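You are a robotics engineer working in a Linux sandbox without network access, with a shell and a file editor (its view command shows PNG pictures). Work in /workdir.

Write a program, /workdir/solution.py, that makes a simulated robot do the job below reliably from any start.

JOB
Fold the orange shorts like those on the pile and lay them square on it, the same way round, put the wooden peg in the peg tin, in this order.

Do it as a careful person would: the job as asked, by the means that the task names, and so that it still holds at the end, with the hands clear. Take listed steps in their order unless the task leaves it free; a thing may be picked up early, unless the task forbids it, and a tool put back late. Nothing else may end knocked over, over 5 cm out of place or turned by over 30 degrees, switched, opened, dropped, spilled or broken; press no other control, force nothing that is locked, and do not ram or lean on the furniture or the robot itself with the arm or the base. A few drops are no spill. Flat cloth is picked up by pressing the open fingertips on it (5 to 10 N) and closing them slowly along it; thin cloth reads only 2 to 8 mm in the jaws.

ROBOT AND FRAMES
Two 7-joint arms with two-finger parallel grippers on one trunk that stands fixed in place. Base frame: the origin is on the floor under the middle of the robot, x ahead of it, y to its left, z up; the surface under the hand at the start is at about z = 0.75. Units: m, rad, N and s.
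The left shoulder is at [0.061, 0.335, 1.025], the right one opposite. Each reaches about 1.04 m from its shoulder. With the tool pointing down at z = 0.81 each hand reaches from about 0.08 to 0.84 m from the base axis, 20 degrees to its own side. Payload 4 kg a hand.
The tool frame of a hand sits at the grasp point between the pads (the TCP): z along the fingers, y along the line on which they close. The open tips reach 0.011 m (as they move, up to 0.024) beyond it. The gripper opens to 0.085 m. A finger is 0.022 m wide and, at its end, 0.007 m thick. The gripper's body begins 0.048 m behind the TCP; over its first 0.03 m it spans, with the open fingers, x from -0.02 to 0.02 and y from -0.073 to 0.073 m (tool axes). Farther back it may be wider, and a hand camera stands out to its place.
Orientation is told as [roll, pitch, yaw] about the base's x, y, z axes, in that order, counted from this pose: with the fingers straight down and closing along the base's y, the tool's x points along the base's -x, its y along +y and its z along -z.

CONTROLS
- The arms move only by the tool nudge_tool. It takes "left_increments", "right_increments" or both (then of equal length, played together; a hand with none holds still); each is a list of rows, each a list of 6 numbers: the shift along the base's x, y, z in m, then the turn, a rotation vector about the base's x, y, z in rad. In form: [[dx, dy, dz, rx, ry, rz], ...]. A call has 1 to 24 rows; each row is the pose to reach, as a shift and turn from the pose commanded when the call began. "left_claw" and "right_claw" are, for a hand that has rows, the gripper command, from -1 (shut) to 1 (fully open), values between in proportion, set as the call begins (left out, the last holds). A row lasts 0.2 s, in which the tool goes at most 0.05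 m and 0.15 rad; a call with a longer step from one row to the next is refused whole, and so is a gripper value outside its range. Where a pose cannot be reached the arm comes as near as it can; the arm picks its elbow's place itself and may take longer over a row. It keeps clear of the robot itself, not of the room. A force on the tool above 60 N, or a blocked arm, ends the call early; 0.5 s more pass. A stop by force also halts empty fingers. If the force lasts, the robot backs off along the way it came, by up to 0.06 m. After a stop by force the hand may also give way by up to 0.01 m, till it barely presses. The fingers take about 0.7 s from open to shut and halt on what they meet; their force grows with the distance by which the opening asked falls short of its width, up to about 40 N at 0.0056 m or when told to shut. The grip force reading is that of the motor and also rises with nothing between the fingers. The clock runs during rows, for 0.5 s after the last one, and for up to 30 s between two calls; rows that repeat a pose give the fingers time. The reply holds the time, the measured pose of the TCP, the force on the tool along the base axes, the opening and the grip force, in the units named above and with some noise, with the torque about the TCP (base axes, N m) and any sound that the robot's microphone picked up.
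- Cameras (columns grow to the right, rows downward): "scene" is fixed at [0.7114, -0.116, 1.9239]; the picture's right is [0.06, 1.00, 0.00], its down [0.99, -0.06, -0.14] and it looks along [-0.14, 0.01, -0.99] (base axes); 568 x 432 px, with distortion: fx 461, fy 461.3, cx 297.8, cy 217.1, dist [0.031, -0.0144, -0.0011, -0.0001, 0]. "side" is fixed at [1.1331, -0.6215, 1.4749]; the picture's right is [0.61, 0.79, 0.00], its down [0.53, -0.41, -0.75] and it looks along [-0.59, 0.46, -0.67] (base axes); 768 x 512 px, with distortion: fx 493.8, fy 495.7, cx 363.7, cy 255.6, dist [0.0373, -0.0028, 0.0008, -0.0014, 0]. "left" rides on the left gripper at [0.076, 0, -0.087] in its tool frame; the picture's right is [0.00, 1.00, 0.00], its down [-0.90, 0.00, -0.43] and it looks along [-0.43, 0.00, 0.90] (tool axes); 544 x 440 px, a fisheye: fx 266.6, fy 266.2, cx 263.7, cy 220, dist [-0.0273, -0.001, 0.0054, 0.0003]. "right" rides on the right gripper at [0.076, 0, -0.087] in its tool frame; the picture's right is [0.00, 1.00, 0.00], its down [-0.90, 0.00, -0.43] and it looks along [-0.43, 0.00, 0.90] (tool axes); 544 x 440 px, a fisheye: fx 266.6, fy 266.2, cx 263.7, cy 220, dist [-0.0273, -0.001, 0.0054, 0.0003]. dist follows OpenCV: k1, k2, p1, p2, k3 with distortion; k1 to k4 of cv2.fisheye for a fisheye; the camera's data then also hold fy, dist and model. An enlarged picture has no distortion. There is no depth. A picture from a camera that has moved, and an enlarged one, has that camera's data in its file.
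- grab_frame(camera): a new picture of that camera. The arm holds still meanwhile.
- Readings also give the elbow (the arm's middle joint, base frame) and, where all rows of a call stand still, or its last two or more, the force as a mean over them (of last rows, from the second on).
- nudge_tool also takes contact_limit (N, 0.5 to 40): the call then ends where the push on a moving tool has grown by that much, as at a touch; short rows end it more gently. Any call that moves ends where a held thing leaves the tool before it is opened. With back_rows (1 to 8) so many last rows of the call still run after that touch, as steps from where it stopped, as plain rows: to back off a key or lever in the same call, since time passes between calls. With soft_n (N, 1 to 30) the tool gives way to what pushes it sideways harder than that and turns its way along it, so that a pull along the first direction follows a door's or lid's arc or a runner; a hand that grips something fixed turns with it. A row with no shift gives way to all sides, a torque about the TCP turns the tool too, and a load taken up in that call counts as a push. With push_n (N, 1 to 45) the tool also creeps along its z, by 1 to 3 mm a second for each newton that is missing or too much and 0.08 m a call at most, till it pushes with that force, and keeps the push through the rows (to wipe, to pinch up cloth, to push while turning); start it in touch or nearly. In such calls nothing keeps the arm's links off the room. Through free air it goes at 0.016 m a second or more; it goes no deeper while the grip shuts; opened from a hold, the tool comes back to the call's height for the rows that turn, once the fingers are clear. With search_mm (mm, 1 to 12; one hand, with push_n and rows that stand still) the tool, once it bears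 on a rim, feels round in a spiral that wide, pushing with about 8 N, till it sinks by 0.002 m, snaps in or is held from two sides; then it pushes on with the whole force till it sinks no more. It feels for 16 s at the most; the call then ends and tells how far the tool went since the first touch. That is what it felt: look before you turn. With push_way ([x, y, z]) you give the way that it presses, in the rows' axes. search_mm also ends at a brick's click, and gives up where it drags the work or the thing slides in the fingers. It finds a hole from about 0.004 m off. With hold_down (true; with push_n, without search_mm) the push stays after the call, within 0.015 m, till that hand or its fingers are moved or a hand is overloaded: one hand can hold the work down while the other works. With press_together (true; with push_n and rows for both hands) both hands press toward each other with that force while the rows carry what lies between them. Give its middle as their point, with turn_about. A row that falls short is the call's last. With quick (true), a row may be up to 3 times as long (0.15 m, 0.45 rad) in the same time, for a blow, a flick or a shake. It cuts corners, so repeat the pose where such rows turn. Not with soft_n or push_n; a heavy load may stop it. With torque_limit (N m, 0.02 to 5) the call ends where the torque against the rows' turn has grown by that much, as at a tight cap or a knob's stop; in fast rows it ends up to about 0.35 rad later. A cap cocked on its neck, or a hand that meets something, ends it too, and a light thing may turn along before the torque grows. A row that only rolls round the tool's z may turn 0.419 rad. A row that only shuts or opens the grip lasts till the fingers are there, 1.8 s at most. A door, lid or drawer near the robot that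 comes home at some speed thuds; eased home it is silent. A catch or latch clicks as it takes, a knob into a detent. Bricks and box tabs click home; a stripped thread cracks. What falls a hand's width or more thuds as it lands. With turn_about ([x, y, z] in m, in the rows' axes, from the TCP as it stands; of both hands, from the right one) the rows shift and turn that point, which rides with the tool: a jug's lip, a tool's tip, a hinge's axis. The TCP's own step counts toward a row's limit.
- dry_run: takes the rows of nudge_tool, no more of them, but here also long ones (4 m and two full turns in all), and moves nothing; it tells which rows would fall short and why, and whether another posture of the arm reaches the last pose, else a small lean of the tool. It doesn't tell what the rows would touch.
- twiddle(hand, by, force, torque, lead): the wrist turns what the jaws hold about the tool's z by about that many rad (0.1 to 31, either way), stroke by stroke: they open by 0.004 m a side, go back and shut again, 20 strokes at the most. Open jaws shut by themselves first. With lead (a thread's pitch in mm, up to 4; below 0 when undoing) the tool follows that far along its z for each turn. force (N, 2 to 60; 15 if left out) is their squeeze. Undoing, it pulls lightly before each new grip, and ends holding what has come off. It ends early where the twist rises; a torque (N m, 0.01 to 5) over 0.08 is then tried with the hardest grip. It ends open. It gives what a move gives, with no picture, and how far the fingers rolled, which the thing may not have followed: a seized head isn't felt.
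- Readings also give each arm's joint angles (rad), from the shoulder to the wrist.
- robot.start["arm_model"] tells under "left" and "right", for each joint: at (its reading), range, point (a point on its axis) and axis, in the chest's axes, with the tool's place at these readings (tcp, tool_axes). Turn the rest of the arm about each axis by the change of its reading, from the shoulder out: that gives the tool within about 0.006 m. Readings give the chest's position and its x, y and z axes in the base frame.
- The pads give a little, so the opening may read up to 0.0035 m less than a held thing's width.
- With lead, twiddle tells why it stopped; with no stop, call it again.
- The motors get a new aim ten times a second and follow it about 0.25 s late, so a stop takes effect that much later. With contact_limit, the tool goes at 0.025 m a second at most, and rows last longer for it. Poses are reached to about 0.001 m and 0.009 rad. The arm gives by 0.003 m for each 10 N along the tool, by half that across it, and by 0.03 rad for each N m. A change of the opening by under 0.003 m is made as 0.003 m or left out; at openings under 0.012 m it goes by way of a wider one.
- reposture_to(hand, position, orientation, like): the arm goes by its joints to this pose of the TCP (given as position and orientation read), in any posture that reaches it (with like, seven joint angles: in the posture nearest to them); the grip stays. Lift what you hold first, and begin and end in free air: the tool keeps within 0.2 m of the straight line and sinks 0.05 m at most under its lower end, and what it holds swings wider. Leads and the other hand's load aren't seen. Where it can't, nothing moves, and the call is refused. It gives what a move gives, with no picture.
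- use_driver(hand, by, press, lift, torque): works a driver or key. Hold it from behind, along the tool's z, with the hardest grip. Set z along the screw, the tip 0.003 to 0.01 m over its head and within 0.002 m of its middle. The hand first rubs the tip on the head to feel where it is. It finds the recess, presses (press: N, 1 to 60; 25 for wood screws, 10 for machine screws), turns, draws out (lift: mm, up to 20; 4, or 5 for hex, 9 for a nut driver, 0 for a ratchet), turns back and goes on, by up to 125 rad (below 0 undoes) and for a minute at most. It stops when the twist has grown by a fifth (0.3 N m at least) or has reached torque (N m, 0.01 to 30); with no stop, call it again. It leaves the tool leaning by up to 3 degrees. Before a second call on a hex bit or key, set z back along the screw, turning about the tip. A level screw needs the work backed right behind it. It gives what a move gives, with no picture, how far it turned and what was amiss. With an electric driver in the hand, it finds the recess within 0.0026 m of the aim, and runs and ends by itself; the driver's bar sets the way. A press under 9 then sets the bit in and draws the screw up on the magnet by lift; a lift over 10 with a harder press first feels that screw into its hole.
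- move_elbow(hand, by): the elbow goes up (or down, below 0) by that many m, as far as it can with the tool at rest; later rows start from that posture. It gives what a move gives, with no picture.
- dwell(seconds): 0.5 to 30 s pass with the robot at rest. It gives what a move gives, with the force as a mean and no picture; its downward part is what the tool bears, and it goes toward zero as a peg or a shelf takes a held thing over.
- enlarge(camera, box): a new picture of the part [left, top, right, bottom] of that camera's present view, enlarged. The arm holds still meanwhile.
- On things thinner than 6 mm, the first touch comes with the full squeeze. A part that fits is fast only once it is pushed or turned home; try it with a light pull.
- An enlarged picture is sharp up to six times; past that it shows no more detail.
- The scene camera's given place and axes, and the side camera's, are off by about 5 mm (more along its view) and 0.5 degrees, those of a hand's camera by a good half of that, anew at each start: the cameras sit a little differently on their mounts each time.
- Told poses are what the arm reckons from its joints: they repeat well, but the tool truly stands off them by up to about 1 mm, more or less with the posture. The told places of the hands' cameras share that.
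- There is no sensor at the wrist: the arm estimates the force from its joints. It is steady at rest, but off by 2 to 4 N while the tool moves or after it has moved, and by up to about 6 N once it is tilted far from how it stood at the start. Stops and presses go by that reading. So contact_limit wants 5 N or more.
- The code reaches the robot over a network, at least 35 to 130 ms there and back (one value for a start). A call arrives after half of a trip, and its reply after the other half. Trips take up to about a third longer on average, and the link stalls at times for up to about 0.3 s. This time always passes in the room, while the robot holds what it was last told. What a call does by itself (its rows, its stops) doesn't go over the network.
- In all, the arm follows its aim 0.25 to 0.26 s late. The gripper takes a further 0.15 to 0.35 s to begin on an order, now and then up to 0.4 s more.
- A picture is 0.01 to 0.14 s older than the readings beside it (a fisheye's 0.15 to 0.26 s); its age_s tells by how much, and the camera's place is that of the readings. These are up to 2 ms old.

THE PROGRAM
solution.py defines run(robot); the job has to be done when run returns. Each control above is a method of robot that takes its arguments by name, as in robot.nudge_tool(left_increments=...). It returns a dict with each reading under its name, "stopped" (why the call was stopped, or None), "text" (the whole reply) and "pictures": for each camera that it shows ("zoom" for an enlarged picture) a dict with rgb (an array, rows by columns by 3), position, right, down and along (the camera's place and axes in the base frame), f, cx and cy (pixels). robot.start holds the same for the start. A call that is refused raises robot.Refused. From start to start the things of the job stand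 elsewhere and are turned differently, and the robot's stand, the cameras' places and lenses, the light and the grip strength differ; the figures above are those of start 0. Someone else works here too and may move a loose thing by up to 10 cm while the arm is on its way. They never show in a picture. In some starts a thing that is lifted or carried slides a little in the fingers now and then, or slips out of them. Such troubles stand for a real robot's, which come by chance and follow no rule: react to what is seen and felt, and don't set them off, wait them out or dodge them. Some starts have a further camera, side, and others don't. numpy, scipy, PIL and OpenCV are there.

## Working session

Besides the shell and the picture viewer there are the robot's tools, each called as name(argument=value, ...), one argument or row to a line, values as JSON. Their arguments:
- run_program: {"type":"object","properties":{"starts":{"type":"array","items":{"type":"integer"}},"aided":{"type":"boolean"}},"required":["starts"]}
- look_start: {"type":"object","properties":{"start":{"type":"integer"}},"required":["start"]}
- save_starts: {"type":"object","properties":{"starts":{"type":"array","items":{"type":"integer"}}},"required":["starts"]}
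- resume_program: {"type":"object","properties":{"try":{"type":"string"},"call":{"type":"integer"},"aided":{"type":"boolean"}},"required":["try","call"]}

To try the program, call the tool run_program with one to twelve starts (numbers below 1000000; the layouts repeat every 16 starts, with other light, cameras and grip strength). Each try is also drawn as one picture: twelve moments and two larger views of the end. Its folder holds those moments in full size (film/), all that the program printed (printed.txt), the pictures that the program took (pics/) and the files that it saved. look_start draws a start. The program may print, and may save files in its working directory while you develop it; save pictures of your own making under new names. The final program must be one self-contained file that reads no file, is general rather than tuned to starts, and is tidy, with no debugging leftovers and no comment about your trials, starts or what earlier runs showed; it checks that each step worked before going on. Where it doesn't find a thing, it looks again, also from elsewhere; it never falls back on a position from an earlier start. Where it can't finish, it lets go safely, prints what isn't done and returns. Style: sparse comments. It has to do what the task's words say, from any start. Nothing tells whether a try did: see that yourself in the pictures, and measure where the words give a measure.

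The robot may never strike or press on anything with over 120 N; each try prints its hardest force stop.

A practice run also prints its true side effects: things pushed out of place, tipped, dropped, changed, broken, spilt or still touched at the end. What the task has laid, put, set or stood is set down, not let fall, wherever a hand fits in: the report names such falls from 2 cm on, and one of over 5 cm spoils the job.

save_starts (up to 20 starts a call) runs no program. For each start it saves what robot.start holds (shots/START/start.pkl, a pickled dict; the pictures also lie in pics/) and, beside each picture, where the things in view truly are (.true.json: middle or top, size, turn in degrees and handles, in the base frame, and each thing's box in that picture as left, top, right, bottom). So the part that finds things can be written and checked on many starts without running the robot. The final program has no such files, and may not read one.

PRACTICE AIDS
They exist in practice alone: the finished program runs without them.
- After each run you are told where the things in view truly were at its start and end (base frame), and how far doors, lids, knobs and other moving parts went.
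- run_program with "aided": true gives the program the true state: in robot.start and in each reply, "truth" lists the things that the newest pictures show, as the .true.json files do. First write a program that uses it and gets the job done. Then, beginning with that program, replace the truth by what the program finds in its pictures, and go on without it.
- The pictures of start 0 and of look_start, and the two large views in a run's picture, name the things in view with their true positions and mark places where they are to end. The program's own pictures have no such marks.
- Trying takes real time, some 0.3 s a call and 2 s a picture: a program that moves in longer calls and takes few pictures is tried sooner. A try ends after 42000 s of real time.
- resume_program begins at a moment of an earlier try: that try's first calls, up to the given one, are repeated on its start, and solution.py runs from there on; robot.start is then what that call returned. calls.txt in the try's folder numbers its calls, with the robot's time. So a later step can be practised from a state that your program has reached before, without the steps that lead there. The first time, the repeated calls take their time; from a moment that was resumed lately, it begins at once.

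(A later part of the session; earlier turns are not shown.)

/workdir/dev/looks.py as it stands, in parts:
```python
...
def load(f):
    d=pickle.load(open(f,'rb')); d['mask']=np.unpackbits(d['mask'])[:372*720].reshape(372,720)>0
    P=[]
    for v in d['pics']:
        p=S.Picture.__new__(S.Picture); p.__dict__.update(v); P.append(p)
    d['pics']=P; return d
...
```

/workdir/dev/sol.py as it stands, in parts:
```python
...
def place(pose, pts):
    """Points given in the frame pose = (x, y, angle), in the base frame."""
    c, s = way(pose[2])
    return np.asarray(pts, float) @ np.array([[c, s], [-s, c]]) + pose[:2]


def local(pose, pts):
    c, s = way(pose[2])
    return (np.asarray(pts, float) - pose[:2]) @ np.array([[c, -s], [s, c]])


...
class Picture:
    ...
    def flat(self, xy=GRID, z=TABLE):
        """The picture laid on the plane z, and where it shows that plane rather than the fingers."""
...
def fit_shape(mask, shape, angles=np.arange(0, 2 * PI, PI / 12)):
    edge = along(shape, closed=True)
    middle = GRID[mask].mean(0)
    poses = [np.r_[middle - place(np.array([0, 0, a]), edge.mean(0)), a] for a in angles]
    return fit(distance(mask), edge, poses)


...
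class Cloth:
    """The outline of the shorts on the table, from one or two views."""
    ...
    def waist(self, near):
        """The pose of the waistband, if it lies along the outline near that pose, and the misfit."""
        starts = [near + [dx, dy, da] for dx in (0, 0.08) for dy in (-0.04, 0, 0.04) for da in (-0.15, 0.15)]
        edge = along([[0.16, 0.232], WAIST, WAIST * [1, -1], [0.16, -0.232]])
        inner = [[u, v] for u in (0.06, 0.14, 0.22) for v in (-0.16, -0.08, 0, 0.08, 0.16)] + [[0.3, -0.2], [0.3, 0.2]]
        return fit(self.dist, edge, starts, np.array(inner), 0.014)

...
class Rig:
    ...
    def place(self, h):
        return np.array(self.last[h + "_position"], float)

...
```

```bash
cd /workdir; python3 dev/piles.py 360 4 016.12 016.14 016.15 016.16 016.17 016.18 016.20 016.21 016.22 016.24 016.25 016.26; python3 dev/meas.py 016.12 016.14 016.15 016.16 016.17 016.18 016.20 016.21 016.22 016.24 016.25 016.26; sed -n '/ACT halve/,$p' runs/016_start14/log.txt | cut -c1-330
```

```text
          fold_c fold_o waist_c waist_o umax | crease_f crease_n  hem_v  hem_u | W     L    | neck u v | outer corner v
12.15 [   1.    5.  286.  288.  288.    6.    9. -282.  206.  291.  287.  280.   -3. -277.  821.]
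14.15 [   0.    2.  273.  282.  283.   -2.   14. -296.  202.  310.  283.  269.    6. -290.  817.]
15.15 [   0.    3.  269.  273.  274.   -2.    7. -294.  192.  301.  274.  267.    8. -288.  826.]
16.15 [   0.    3.  278.  287.  288.    5.   21. -286.  203.  307.  288.  271.    6. -275.  815.]
17.16 [  -7.   -1.  260.  275.  275.    8.   17. -284.  203.  301.  282.  248.    7. -263.  826.]
18.15 [  -2.    1.  270.  276.  276.  -13.    6. -297.  206.  303.  278.  271.   -1. -299.  822.]
20.18 [  -4.    0.  271.  277.  277.   -7.    5. -285.  212.  290.  281.  271.   -0. -282.  817.]
21.17 [  -4.   -6.  271.  277.  278.   -3.    6. -297.  191.  303.  284.  273.   -6. -286.  816.]
22.16 [ -12.    2.  276.  284.  284.  -33.    1. -291.  200.  292.  296.  276.  -17. -289.  830.]
24.16 [  -6.   -2.  279.  292.  292.  -14.   11. -288.  207.  299.  298.  275.   -2. -286.  824.]
25.16 [   0.   -3.  277.  280.  280.    0.    2. -290.  207.  292.  283.  277.    1. -286.  819.]
26.20 [   0.   -2.  286.  290.  291.   -3.    6. -298.  202.  304.  293.  279.   -4. -294.  821.]
mean  [  -3.    0.  275.  282.  282.   -5.    9. -291.  203.  299.  286.  271.   -0. -285.  821.]
sd    [ 4.  3.  7.  6.  6. 11.  6.  5.  6.  6.  7.  8.  7.  9.  4.]
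ACT halve
  at u 0.405 v 0.010 width 0.006 gap 0.205 [0.33 0.02 0.77 3.17 0.3  0.01] [0.72 0.04 0.76 3.17 0.2  0.  ]
  n14  4s t347.7 l 0.328 0.021 0.788 w75.3 F1 q0.9,0.6 r 0.715 0.037 0.784 w85.2 F1 q0.5,1.2
  n1 c 21s t349.7 l 0.328 0.022 0.770 w75.6 F2 q0.9,0.7 r 0.716 0.037 0.766 w85.2 F1 q0.5,1.2 stopped in row 1 (left hand): the force on the tool changed by as much as was asked; the commanded pose now lies on the row's line, as far along as th
  n1 p 27s t351.1 l 0.328 0.021 0.769 w75.3 F8 q0.9,0.7 r 0.716 0.038 0.766 w85.2 F4 q0.5,1.2
  n2 p 126s t356.9 l 0.328 0.021 0.779 w7.2 F12 q0.9,0.6 r 0.718 0.037 0.779 w3.6 F11 q0.5,1.2
HELD 7.2 3.6
  n2  39s t359.0 l 0.327 0.022 0.842 w6.9 F1 q0.8,0.5 r 0.715 0.037 0.836 w3.6 F2 q0.5,1.2
  n16  79s t363.2 l 0.546 0.187 1.120 w6.3 F2 q-0.1,0.6 r 0.774 -0.127 1.121 w3.6 F4 q0.3,0.8
  n11  56s t366.1 l 0.839 0.140 1.061 w6.0 F3 q0.1,1.0 r 0.674 -0.211 1.058 w3.6 F3 q0.2,0.9
  n19  103s t370.9 l 0.612 0.247 0.789 w6.0 F3 q-0.6,1.0 r 0.447 -0.105 0.791 w3.6 F4 q1.5,0.8
  n1  26s t372.3 l 0.613 0.246 0.790 w39.9 F2 q-0.6,1.0 r 0.448 -0.105 0.791 w39.6 F3 q1.5,0.8
  n6  18s t373.5 l 0.550 0.282 0.815 w39.9 F2 q-0.8,0.9 r 0.394 -0.075 0.799 w39.6 F2 q1.6,0.8 right hand out of reach, approached as far as the arm can: row 3 (row 3: the arm would meet the robot's body; short by 0.02 m and 0.0 rad)
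TROUBLE a hand fell short
  n1  1s t374.2 l 0.549 0.281 0.814 w39.9 F1 q-0.8,0.9 r 0.395 -0.075 0.799 w39.6 F3 q1.6,0.8
  n5  2s t376.6 l 0.550 0.282 1.000 w39.9 F3 q-1.1,0.6 r 0.395 -0.075 1.000 w39.6 F4 q2.0,0.5
  repose 3s t380.4 l 0.451 0.550 1.120 w39.9 F2 q-0.7,0.3 r 0.395 -0.075 1.000 w39.6 F3 q2.0,0.5
  repose 8s t390.1 l 0.451 0.550 1.120 w39.9 F3 q-0.7,0.3 r 0.451 -0.550 1.120 w39.6 F3 q-0.7,0.3
  n10  3s t393.4 l 0.529 0.147 1.260 w85.2 F3 q0.2,0.4 r 0.530 -0.136 1.261 w85.2 F4 q0.2,0.4
LOOK 14 area 0.118 ([[0.623, -0.269, 0.763], [0.632, -0.263, 0.775], [0.765, 0.191, 0.779], [0.764, 0.169, 0.776]], [0.627, 0.265, 0.754], 0.47, 0.788)
HALF [ 0.621  0.278 -2.107] misfit 0.11 short 0.010 out 0.020 off [-0.013  0.016]
  n10  2s t397.4 l 0.450 0.548 1.119 w85.2 F1 q-0.7,0.3 r 0.389 -0.479 1.155 w85.2 F1 q-0.7,0.1
PILE [ 0.295 -0.3    0.033] 0.02
ACT pile
  at gap 0.208 [ 0.51  0.03  0.77  2.61  0.09 -0.05] [ 0.69 -0.08  0.77  2.61 -0.09  0.05]
  n16  17s t402.2 l 0.507 0.030 0.793 w65.1 F3 q0.4,0.8 r 0.686 -0.077 0.792 w65.1 F2 q0.3,1.2
  n1 c 22s t403.6 l 0.508 0.029 0.773 w65.1 F3 q0.4,0.8 r 0.686 -0.077 0.774 w65.1 F4 q0.3,1.2
  n1 p 11s t404.4 l 0.508 0.029 0.772 w65.7 F7 q0.4,0.8 r 0.687 -0.077 0.773 w65.7 F6 q0.3,1.2
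  n2 p 132s t410.2 l 0.511 0.029 0.779 w7.5 F11 q0.4,0.8 r 0.688 -0.077 0.779 w7.5 F12 q0.3,1.2
HELD 7.5 7.5
  n2  24s t411.3 l 0.507 0.030 0.841 w7.5 F2 q0.3,0.7 r 0.685 -0.077 0.840 w7.2 F2 q0.3,1.2
  n9  57s t414.2 l 0.543 0.067 1.100 w7.2 F3 q0.1,0.5 r 0.651 -0.115 1.099 w7.2 F3 q0.2,0.8
  n10  47s t417.0 l 0.556 -0.322 1.093 w7.2 F5 q0.7,1.0 r 0.564 -0.532 1.094 w7.2 F2 q-0.5,0.7
  n18  68s t421.4 l 0.316 -0.327 0.832 w7.2 F3 q1.1,0.9 r 0.321 -0.538 0.830 w6.9 F3 q-1.8,0.7
  n1  26s t423.6 l 0.316 -0.327 0.831 w39.9 F3 q1.1,0.9 r 0.321 -0.538 0.830 w39.9 F2 q-1.8,0.7
  n6  17s t426.2 l 0.252 -0.310 0.933 w39.9 F2 q1.0,0.7 r 0.247 -0.550 0.932 w39.9 F3 q-2.1,0.3
  n21  4s t431.9 l 0.450 0.550 1.121 w85.2 F3 q-0.7,0.3 r 0.386 -0.487 1.155 w85.2 F2 q-1.5,0.2
LOOK 15 pile [-0.003 -0.004  0.044] misfit 0.20 short 0.012 out 0.016 {'name': 'orange walking shorts', 'centre': [0.426, -0.426, 0.792], 'corners': [[0.504, -0.582, 0.807], [0.563, -0.284, 0.796], [0.313, -0.304, 0.799], [0.312, -0.574, 0.79]], 'top_z': 0.817, 'own_corners': [[0.504, -0.578, 0.793], [0.481, -0.585, 0.785], [0.5
```

View /tmp/p.png

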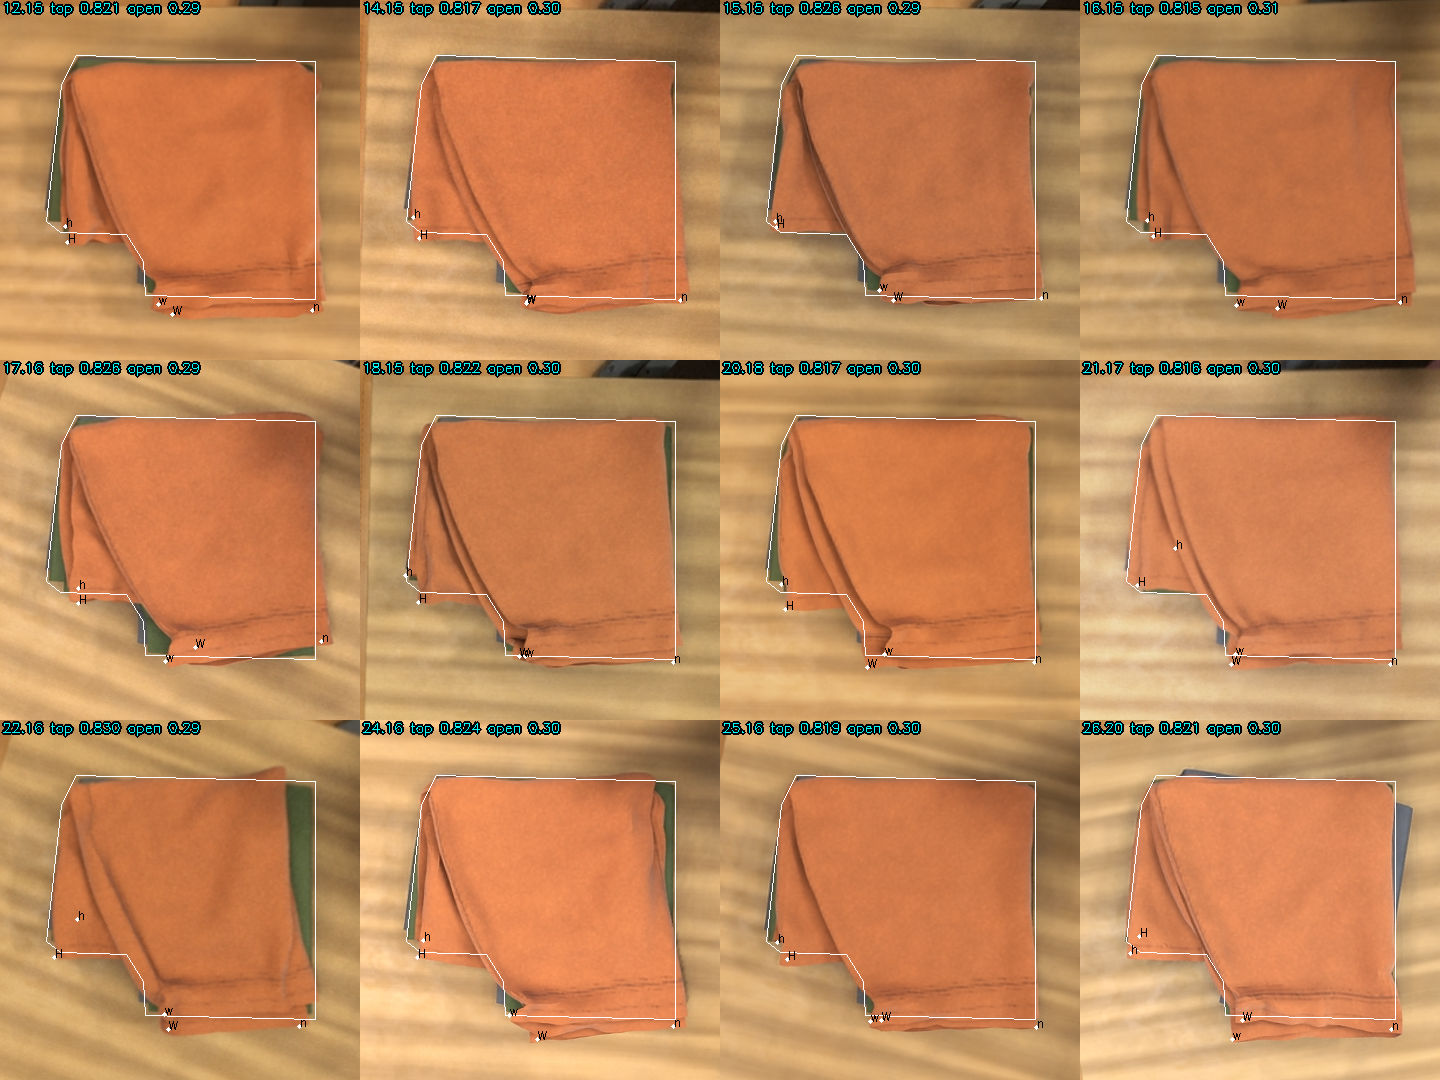

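```bash
cd /workdir; cat dev/looks.py; cat > /tmp/t.py <<'E'
import sys,glob; sys.path.insert(0,'/workdir/dev')
import numpy as np,cv2,looks,sol as S
np.set_printoptions(linewidth=200,suppress=True,precision=3)
ims=[]
for s in (12,14,15,16,17,18,20,21,22,24,25,26):
    fs=sorted(glob.glob(f'/workdir/runs/016_start{s}/look*.pkl'))
    o,h=looks.load(fs[-3]),looks.load(fs[-2])
    ch=S.Cloth([p.flat(z=S.TABLE+0.003) for p in h['pics']]); lie,m=S.fit_shape(ch.mask,S.HALF,h['half_site'][2]+np.array([-0.2,0,0.2]))
    co=S.Cloth([p.flat(z=S.TABLE+0.003) for p in o['pics']]); lo,mo=co.waist(o['site'])
    print(s,'open area %.3f m %.2f'%(co.area,mo),(1000*S.local(lo,np.array(o['truth']['own_corners'])[:,:2])).round().tolist(),o['truth']['top_z'],'| half a %.3f m %.2f'%(ch.area,m),(1000*S.local(lie,np.array(h['truth']['own_corners'])[:,:2])).round().tolist(),h['truth']['top_z'])
    for d,l,c,shape in ((o,lo,[0.23,0],S.WHOLE),(h,lie,[0.23,0.13],S.HALF)):
        res=0.002; nv=340 if shape is S.WHOLE else 180
        uv=np.array(c)+np.stack(np.meshgrid((np.arange(270)-135)*res,(np.arange(nv)-nv/2)*res,indexing='ij'),-1)
        im=np.ascontiguousarray(d['pics'][0].flat(S.place(l,uv),S.TABLE+0.005)[0][...,::-1])
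        px=lambda q:(int((q[1]-c[1])/res+nv/2),int((q[0]-c[0])/res+135))
        cv2.polylines(im,[np.array([px(q) for q in shape])],True,(255,255,255),1)
        for n,q in zip('HhwWn',d['truth']['own_corners']+[d['truth']['neck']]): q=px(S.local(l,q[:2])); cv2.circle(im,q,2,(255,255,255),-1); cv2.putText(im,n,q,0,0.4,(0,0,0),1)
        cv2.putText(im,str(s),(2,14),0,0.5,(255,255,0),2); ims.append(im)
cv2.imwrite('/tmp/s.png',np.vstack([np.hstack(ims[i:i+6]) for i in range(0,24,6)]))
E
python3 /tmp/t.py
```

```text
import sys,glob,pickle,re; sys.path.insert(0,'/workdir/dev')
import numpy as np,cv2
import sol as S
def load(f):
    d=pickle.load(open(f,'rb')); d['mask']=np.unpackbits(d['mask'])[:372*720].reshape(372,720)>0
    P=[]
    for v in d['pics']:
        p=S.Picture.__new__(S.Picture); p.__dict__.update(v); P.append(p)
    d['pics']=P; return d
def acts(run):
    out={};k=0
    for l in open(f'/workdir/runs/{run}/log.txt'):
        if l.startswith('LOOK'): k=int(l.split()[1]); out[k]=[]
        elif k and l.startswith(('TROUBLE','SPAN','ACT')):
            w=l.split(); out[k].append(w[1] if w[0]=='SPAN' else 'T:'+w[2][:5]+w[3][:4] if w[0]=='TROUBLE' and len(w)>3 else ' '.join(w[1:3]) if w[0]=='ACT' else w[0][:4]+(w[1][:2] if w[0] in('PULL','STRIP') else ''))
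    return out
def tile(f,size=300,half=0.42,text=''):
    d=load(f); m=d['mask']; pts=S.GRID[m]; c=(pts.min(0)+pts.max(0))/2; res=2*half/size
    xy=c+np.stack(np.meshgrid((np.arange(size)-size/2)*res,(np.arange(size)-size/2)*res,indexing='ij'),-1)
    p=d['pics'][0 if c[1]>0 or len(d['pics'])<2 else 1]; im=np.ascontiguousarray(p.flat(xy,0.753)[0][...,::-1])
    px=lambda q:(int((q[1]-c[1])/res+size/2),int((q[0]-c[0])/res+size/2))
    t=d['truth']
    if t:
        for n,q in zip('HhwW',t['own_corners']): cv2.circle(im,px(q),2,(255,255,255),-1); cv2.putText(im,n,px(q),0,0.4,(0,0,0),1)
        text='%.2f '%t['lies_open']+text
    cv2.putText(im,text,(2,12),0,0.42,(0,0,0),3); cv2.putText(im,text,(2,12),0,0.42,(255,255,0),1)
    return im
if __name__=='__main__':
    size,cols,lo,hi=map(int,sys.argv[1:5]); rows=[]
    for run in sys.argv[5:]:
        A=acts(run); ims=[tile(f,size,text='%s.%d '%(run.split('start')[1],k+1)+' '.join(A.get(k+1,[]))) for k,f in enumerate(sorted(glob.glob(f'/workdir/runs/{run}/look*.pkl'))) if lo<=k+1<=hi]
        ims+=[np.zeros((size,size,3),np.uint8)]*(-len(ims)%cols)
        rows+=[np.hstack(ims[i:i+cols]) for i in range(0,len(ims),cols)]
    cv2.imwrite('/tmp/s.png',np.vstack(rows))
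12 open area 0.217 m 0.08 [[466.0, -205.0], [463.0, 259.0], [12.0, 177.0], [7.0, -187.0]] 0.78 | half a 0.117 m 0.13 [[466.0, 289.0], [458.0, 290.0], [8.0, 168.0], [12.0, 167.0]] 0.791
14 open area 0.202 m 0.14 [[466.0, -155.0], [467.0, 253.0], [8.0, 181.0], [15.0, -184.0]] 0.784 | half a 0.118 m 0.11 [[469.0, 282.0], [460.0, 286.0], [1.0, 169.0], [21.0, 179.0]] 0.788
15 open area 0.216 m 0.06 [[463.0, -255.0], [464.0, 252.0], [8.0, 187.0], [10.0, -180.0]] 0.781 | half a 0.114 m 0.10 [[462.0, 284.0], [464.0, 282.0], [15.0, 179.0], [10.0, 170.0]] 0.792
16 open area 0.221 m 0.09 [[469.0, -244.0], [466.0, 233.0], [7.0, 196.0], [18.0, -170.0]] 0.781 | half a 0.120 m 0.20 [[463.0, 275.0], [456.0, 277.0], [4.0, 175.0], [17.0, 142.0]] 0.789
17 open area 0.214 m 0.05 [[470.0, -240.0], [456.0, 237.0], [12.0, 182.0], [8.0, -175.0]] 0.787 | half a 0.113 m 0.18 [[408.0, 203.0], [460.0, 279.0], [10.0, 174.0], [36.0, 125.0]] 0.789
18 open area 0.212 m 0.06 [[473.0, -189.0], [454.0, 264.0], [6.0, 184.0], [14.0, -181.0]] 0.785 | half a 0.115 m 0.16 [[476.0, 267.0], [459.0, 285.0], [11.0, 170.0], [39.0, 167.0]] 0.796
20 open area 0.198 m 0.21 [[475.0, -148.0], [464.0, 263.0], [24.0, 181.0], [20.0, -195.0]] 0.788 | half a 0.119 m 0.15 [[468.0, 294.0], [458.0, 287.0], [7.0, 165.0], [10.0, 188.0]] 0.783
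21 open area 0.210 m 0.07 [[459.0, -174.0], [448.0, 244.0], [10.0, 185.0], [10.0, -184.0]] 0.782 | half a 0.116 m 0.17 [[464.0, 279.0], [447.0, 263.0], [10.0, 169.0], [10.0, 176.0]] 0.785
22 open area 0.203 m 0.03 [[462.0, -262.0], [442.0, 167.0], [10.0, 190.0], [9.0, -177.0]] 0.793 | half a 0.109 m 0.27 [[465.0, 295.0], [428.0, 262.0], [12.0, 164.0], [8.0, 159.0]] 0.799
24 open area 0.218 m 0.04 [[472.0, -259.0], [481.0, 225.0], [21.0, 193.0], [13.0, -176.0]] 0.781 | half a 0.115 m 0.21 [[468.0, 291.0], [462.0, 284.0], [17.0, 175.0], [9.0, 157.0]] 0.798
25 open area 0.217 m 0.06 [[472.0, -228.0], [468.0, 258.0], [6.0, 185.0], [17.0, -186.0]] 0.783 | half a 0.116 m 0.10 [[466.0, 274.0], [453.0, 288.0], [7.0, 180.0], [11.0, 169.0]] 0.79
26 open area 0.199 m 0.19 [[472.0, 238.0], [469.0, -88.0], [16.0, -197.0], [18.0, 175.0]] 0.782 | half a 0.116 m 0.11 [[459.0, 274.0], [468.0, 288.0], [-2.0, 184.0], [3.0, 161.0]] 0.785
```

View /tmp/s.png

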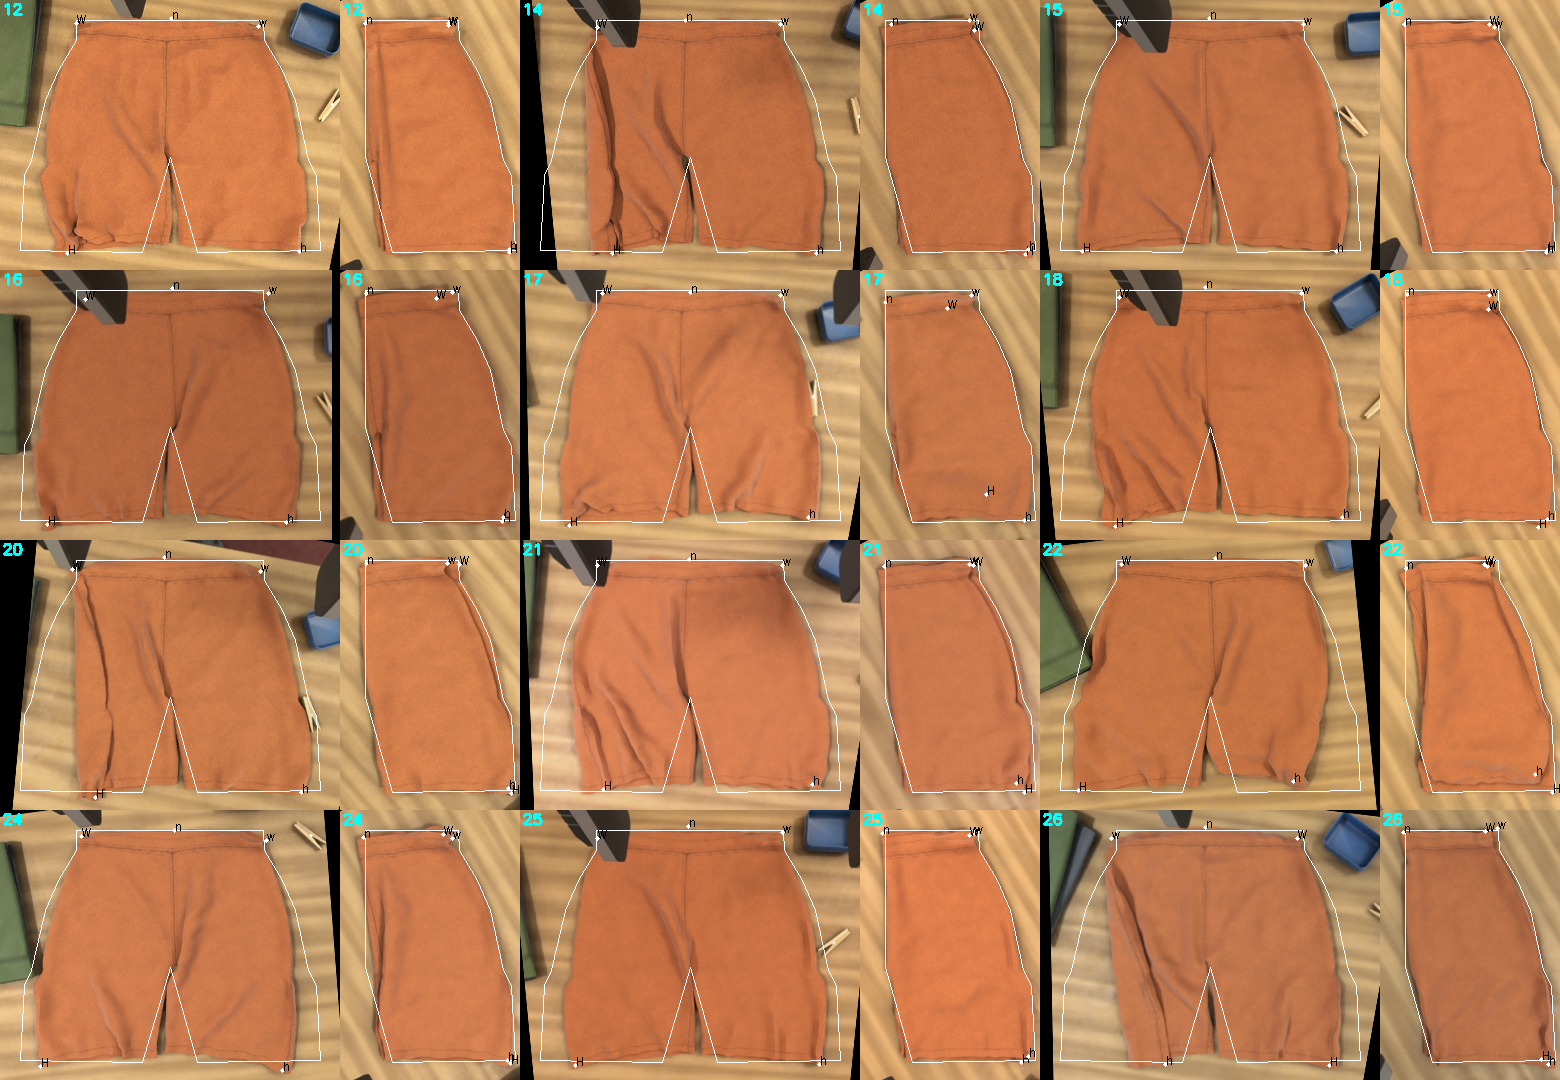

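```bash
cd /workdir; for s in 12 14 15 16 17 18 20 21 22 24 25 26; do ls runs/016_start$s/pics | grep -E "side|scene" | grep png | tail -1; done | tr '\n' ' '; cat > /tmp/t.py <<'E'
import sys,glob,json; sys.path.insert(0,'/workdir/dev')
import numpy as np,cv2,looks,sol as S
ims=[]
for s in (12,14,15,16,17,18,20,21,22,24,25,26):
    fs=sorted(glob.glob(f'/workdir/runs/016_start{s}/pics/*_side.png'))
    if not fs: continue
    d=looks.load(sorted(glob.glob(f'/workdir/runs/016_start{s}/look*.pkl'))[-1]); j=json.load(open(fs[-1][:-4]+'.json'))
    c=np.r_[S.place(d['pile'],[0.135,-0.15]),0.79]; v=(c-j['position'])@np.array([j['right'],j['down'],j['along']]).T; u=v[:2]/v[2]*j['f']+[j['cx'],j['cy']]
    im=cv2.imread(fs[-1]); im=cv2.getRectSubPix(im,(260,200),tuple(map(float,u))); im=cv2.resize(im,None,fx=2,fy=2,interpolation=cv2.INTER_CUBIC); cv2.putText(im,'%d %.3f'%(s,d['truth']['top_z']),(2,14),0,0.5,(255,255,0),2); ims.append(im)
ims=ims[:6]; ims+=[ims[0]*0]*(-len(ims)%3); cv2.imwrite('/tmp/s.png',np.vstack([np.hstack(ims[i:i+3]) for i in range(0,len(ims),3)]))
E
python3 /tmp/t.py
```

```text
286_side.png 284_side.png 287_side.png 280_side.png 296_side.png 284_side.png 321_side.png 308_side.png 296_side.png 299_side.png 295_side.png 360_side.png 
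```

View /tmp/s.png

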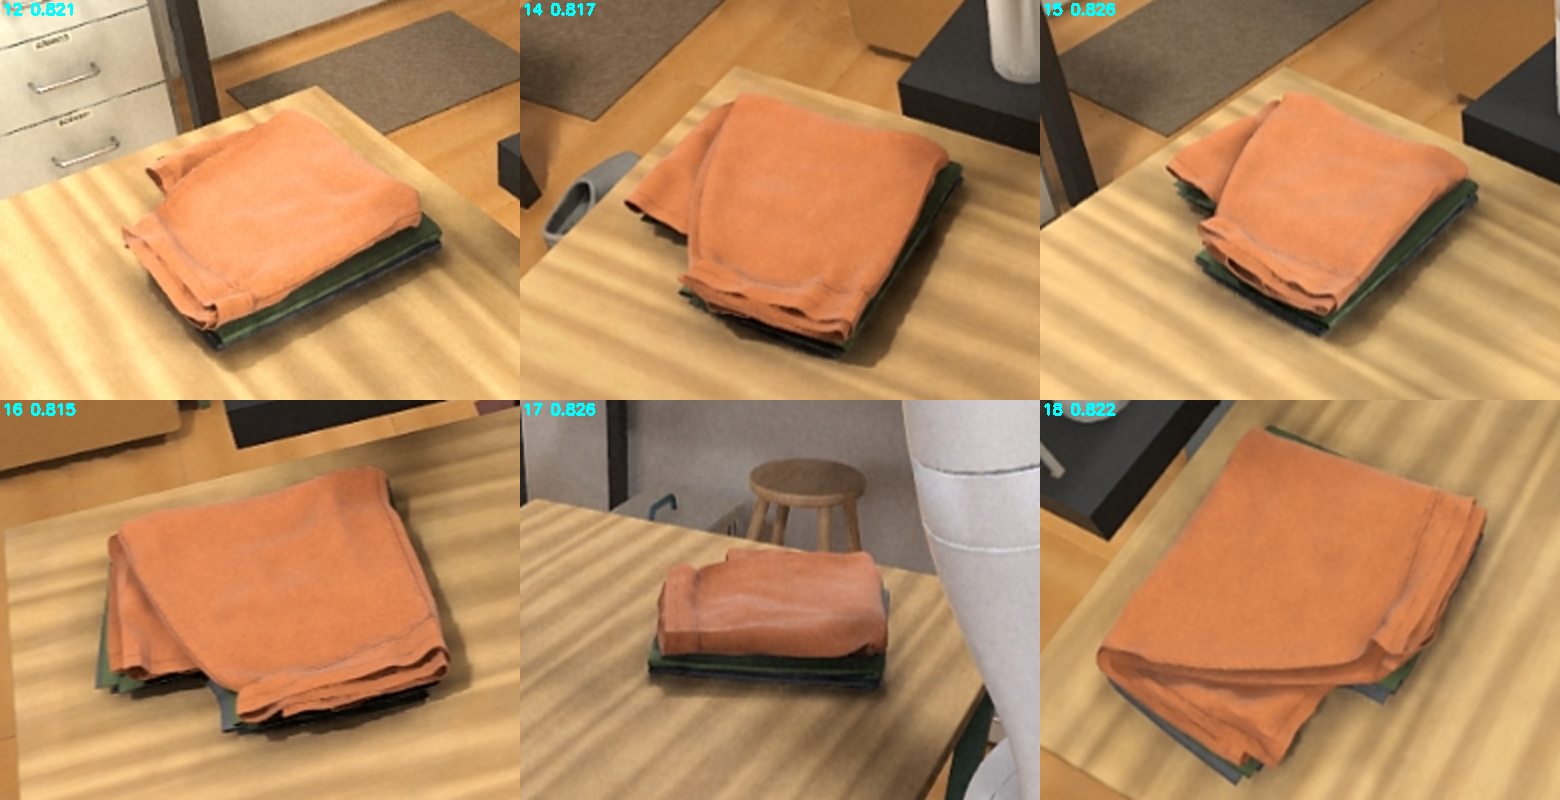

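```bash
cd /workdir; for s in 12 14 15 16 17 18 20 21 22 24 25 26; do echo -n "$s: "; sed -n '/ACT halve/,$p' runs/016_start$s/log.txt | grep -E "^HELD|^  n2  " | sed -E 's/.* l .* (w[0-9.]+) F.* r .* (w[0-9.]+) F.*/\1 \2/' | tr '\n' '|'; echo; done; grep -h "TROUBLE" runs/01[2456]_start*/log.txt | cut -c1-110 | sort | uniq -c | sort -rn | head -30
```

```text
12: HELD 6.6 3.9|w6.2 w3.5|HELD 9.0 10.1|w8.2 w9.0|
14: HELD 7.2 3.6|w6.9 w3.6|HELD 7.5 7.5|w7.5 w7.2|
15: HELD 6.4 4.0|w5.6 w4.0|HELD 8.0 10.8|w7.2 w7.2|
16: HELD 7.1 7.1|w6.8 w4.0|HELD 8.4 9.9|w7.7 w8.1|
17: HELD 6.8 4.0|w6.5 w4.0|HELD 9.2 10.4|w7.9 w10.1|
18: HELD 7.1 3.9|w6.4 w3.9|HELD 10.8 8.5|w9.7 w7.6|
20: HELD 6.5 4.0|w5.3 w4.0|HELD 10.3 10.8|w6.7 w10.0|
21: HELD 6.4 5.6|w5.6 w5.6|HELD 9.2 10.0|w9.2 w7.6|
22: HELD 7.3 5.3|w5.9 w4.4|HELD 7.7 9.2|w6.4 w7.9|
24: HELD 8.1 4.1|w7.8 w4.1|HELD 8.9 8.9|w8.5 w8.1|
25: HELD 6.7 4.1|w6.5 w3.5|HELD 7.6 10.0|w7.3 w8.1|
26: HELD 7.2 6.5|w5.9 w5.2|HELD 7.6 12.8|w6.5 w11.2|
     41 TROUBLE a hand fell short
     11 TROUBLE the cloth is not in the fingers
      2 TROUBLE the cloth is out of reach
      1 TROUBLE the fingers shut on nothing
      1 TROUBLE stopped in row 9 (right hand): the held thing left the tool; the commanded pose is now the measured on
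      1 TROUBLE stopped in row 3 (left hand): the held thing left the tool; the commanded pose is now the measured one
      1 TROUBLE stopped in row 2 (right hand): the held thing left the tool; the commanded pose is now the measured on
      1 TROUBLE stopped in row 2 (left hand): the held thing left the tool; the commanded pose is now the measured one
      1 TROUBLE stopped in row 17 (right hand): the held thing left the tool; the commanded pose is now the measured o
      1 TROUBLE stopped in row 11 (right hand): the held thing left the tool; the commanded pose is now the measured o
      1 TROUBLE stopped in row 1 (right hand): the held thing left the tool; the commanded pose is now the measured on
```

```bash
cd /workdir; for r in runs/015_start*; do echo -n "${r#runs/}: "; grep -E "^(ACT|TROUBLE|SPAN)" $r/log.txt | awk '{ if ($1=="ACT") printf " %s",$2; else if ($1=="SPAN") printf "(%s)",$2; else printf " T"}'; echo; done; for r in runs/016_start*; do echo -n "${r#runs/}: "; grep -E "^(ACT|TROUBLE|SPAN)" $r/log.txt | awk '{ if ($1=="ACT") printf " %s",$2; else if ($1=="SPAN") printf "(%s)",$2; else printf " T"}' | sed 's/ test.*//'; echo; done; ls runs/016_start12 | grep -v -E "^(look|t_)"
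```

```text
015_start12:  strip strip ends(0.592) ends(0.663) waist(0.352) wipe halve ends(0.417) ends(0.424) ends(0.405) strip ends(0.669) ends(0.593)
015_start13:  strip T strip strip ends(0.561) ends(0.609) ends(0.643) strip ends(0.577) ends(0.630) waist(0.349) wipe halve ends(0.433)
015_start14:  strip strip ends(0.664) waist(0.352) wipe halve pile strip T strip T strip T strip T strip T strip
015_start15:  strip strip ends(0.632) waist(0.352) wipe halve ends(0.409) ends(0.537) ends(0.663) waist(0.352) wipe halve pile
015_start16:  strip strip ends(0.624) waist(0.352) wipe halve pile strip T strip T strip strip ends(0.534) ends(0.665)
015_start17:  strip strip ends(0.589) ends(0.657) waist(0.352) wipe halve ends(0.517) ends(0.683) waist(0.352) wipe halve ends(0.546)
015_start18:  strip strip T ends(0.578) waist(0.352) wipe halve ends T ends(0.609) waist(0.352) wipe halve ends(0.536) ends(0.481)
015_start19:  strip strip ends(0.609) ends(0.563) ends(0.530) strip ends(0.608) ends(0.641) waist(0.352) wipe halve pile strip
015_start20:  strip strip ends(0.585) ends(0.622) waist(0.352) wipe halve pile
015_start21:  strip strip ends(0.587) waist(0.352) wipe halve ends(0.508) ends(0.649) waist(0.352) wipe waist(0.352) waist(0.352) waist(0.352)
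015_start22:  strip strip ends(0.633) ends(0.645) waist(0.352) halve pile strip T strip T strip T strip ends T ends(0.592)
015_start23:  strip strip strip strip strip ends(0.579) ends(0.396) ends(0.547) strip ends(0.553) ends(0.629) waist(0.352) halve
016_start12:  strip strip ends(0.624) waist(0.352)
016_start14:  strip strip ends(0.595) waist(0.352)
016_start15:  strip strip ends(0.662) waist(0.352)
016_start16:  strip strip ends(0.662) waist(0.352)
016_start17:  strip strip ends(0.586) ends(0.624) waist(0.352)
016_start18:  strip strip ends(0.667) waist(0.352)
016_start20:  strip strip ends(0.637) ends(0.687) waist(0.352)
016_start21:  strip strip ends(0.681) waist(0.352)
016_start22:  strip strip ends(0.616) ends(0.625) waist(0.352)
016_start24:  strip strip ends(0.585) ends(0.674) waist(0.352)
016_start25:  strip strip ends(0.595) ends(0.660) waist(0.352)
016_start26:  strip strip ends(0.566) ends(0.602) ends(0.561) strip ends(0.628) ends(0.682) waist(0.352)
align_left.png
align_right.png
calls.txt
film
film.png
log.txt
pics
printed.txt
solution.py
```

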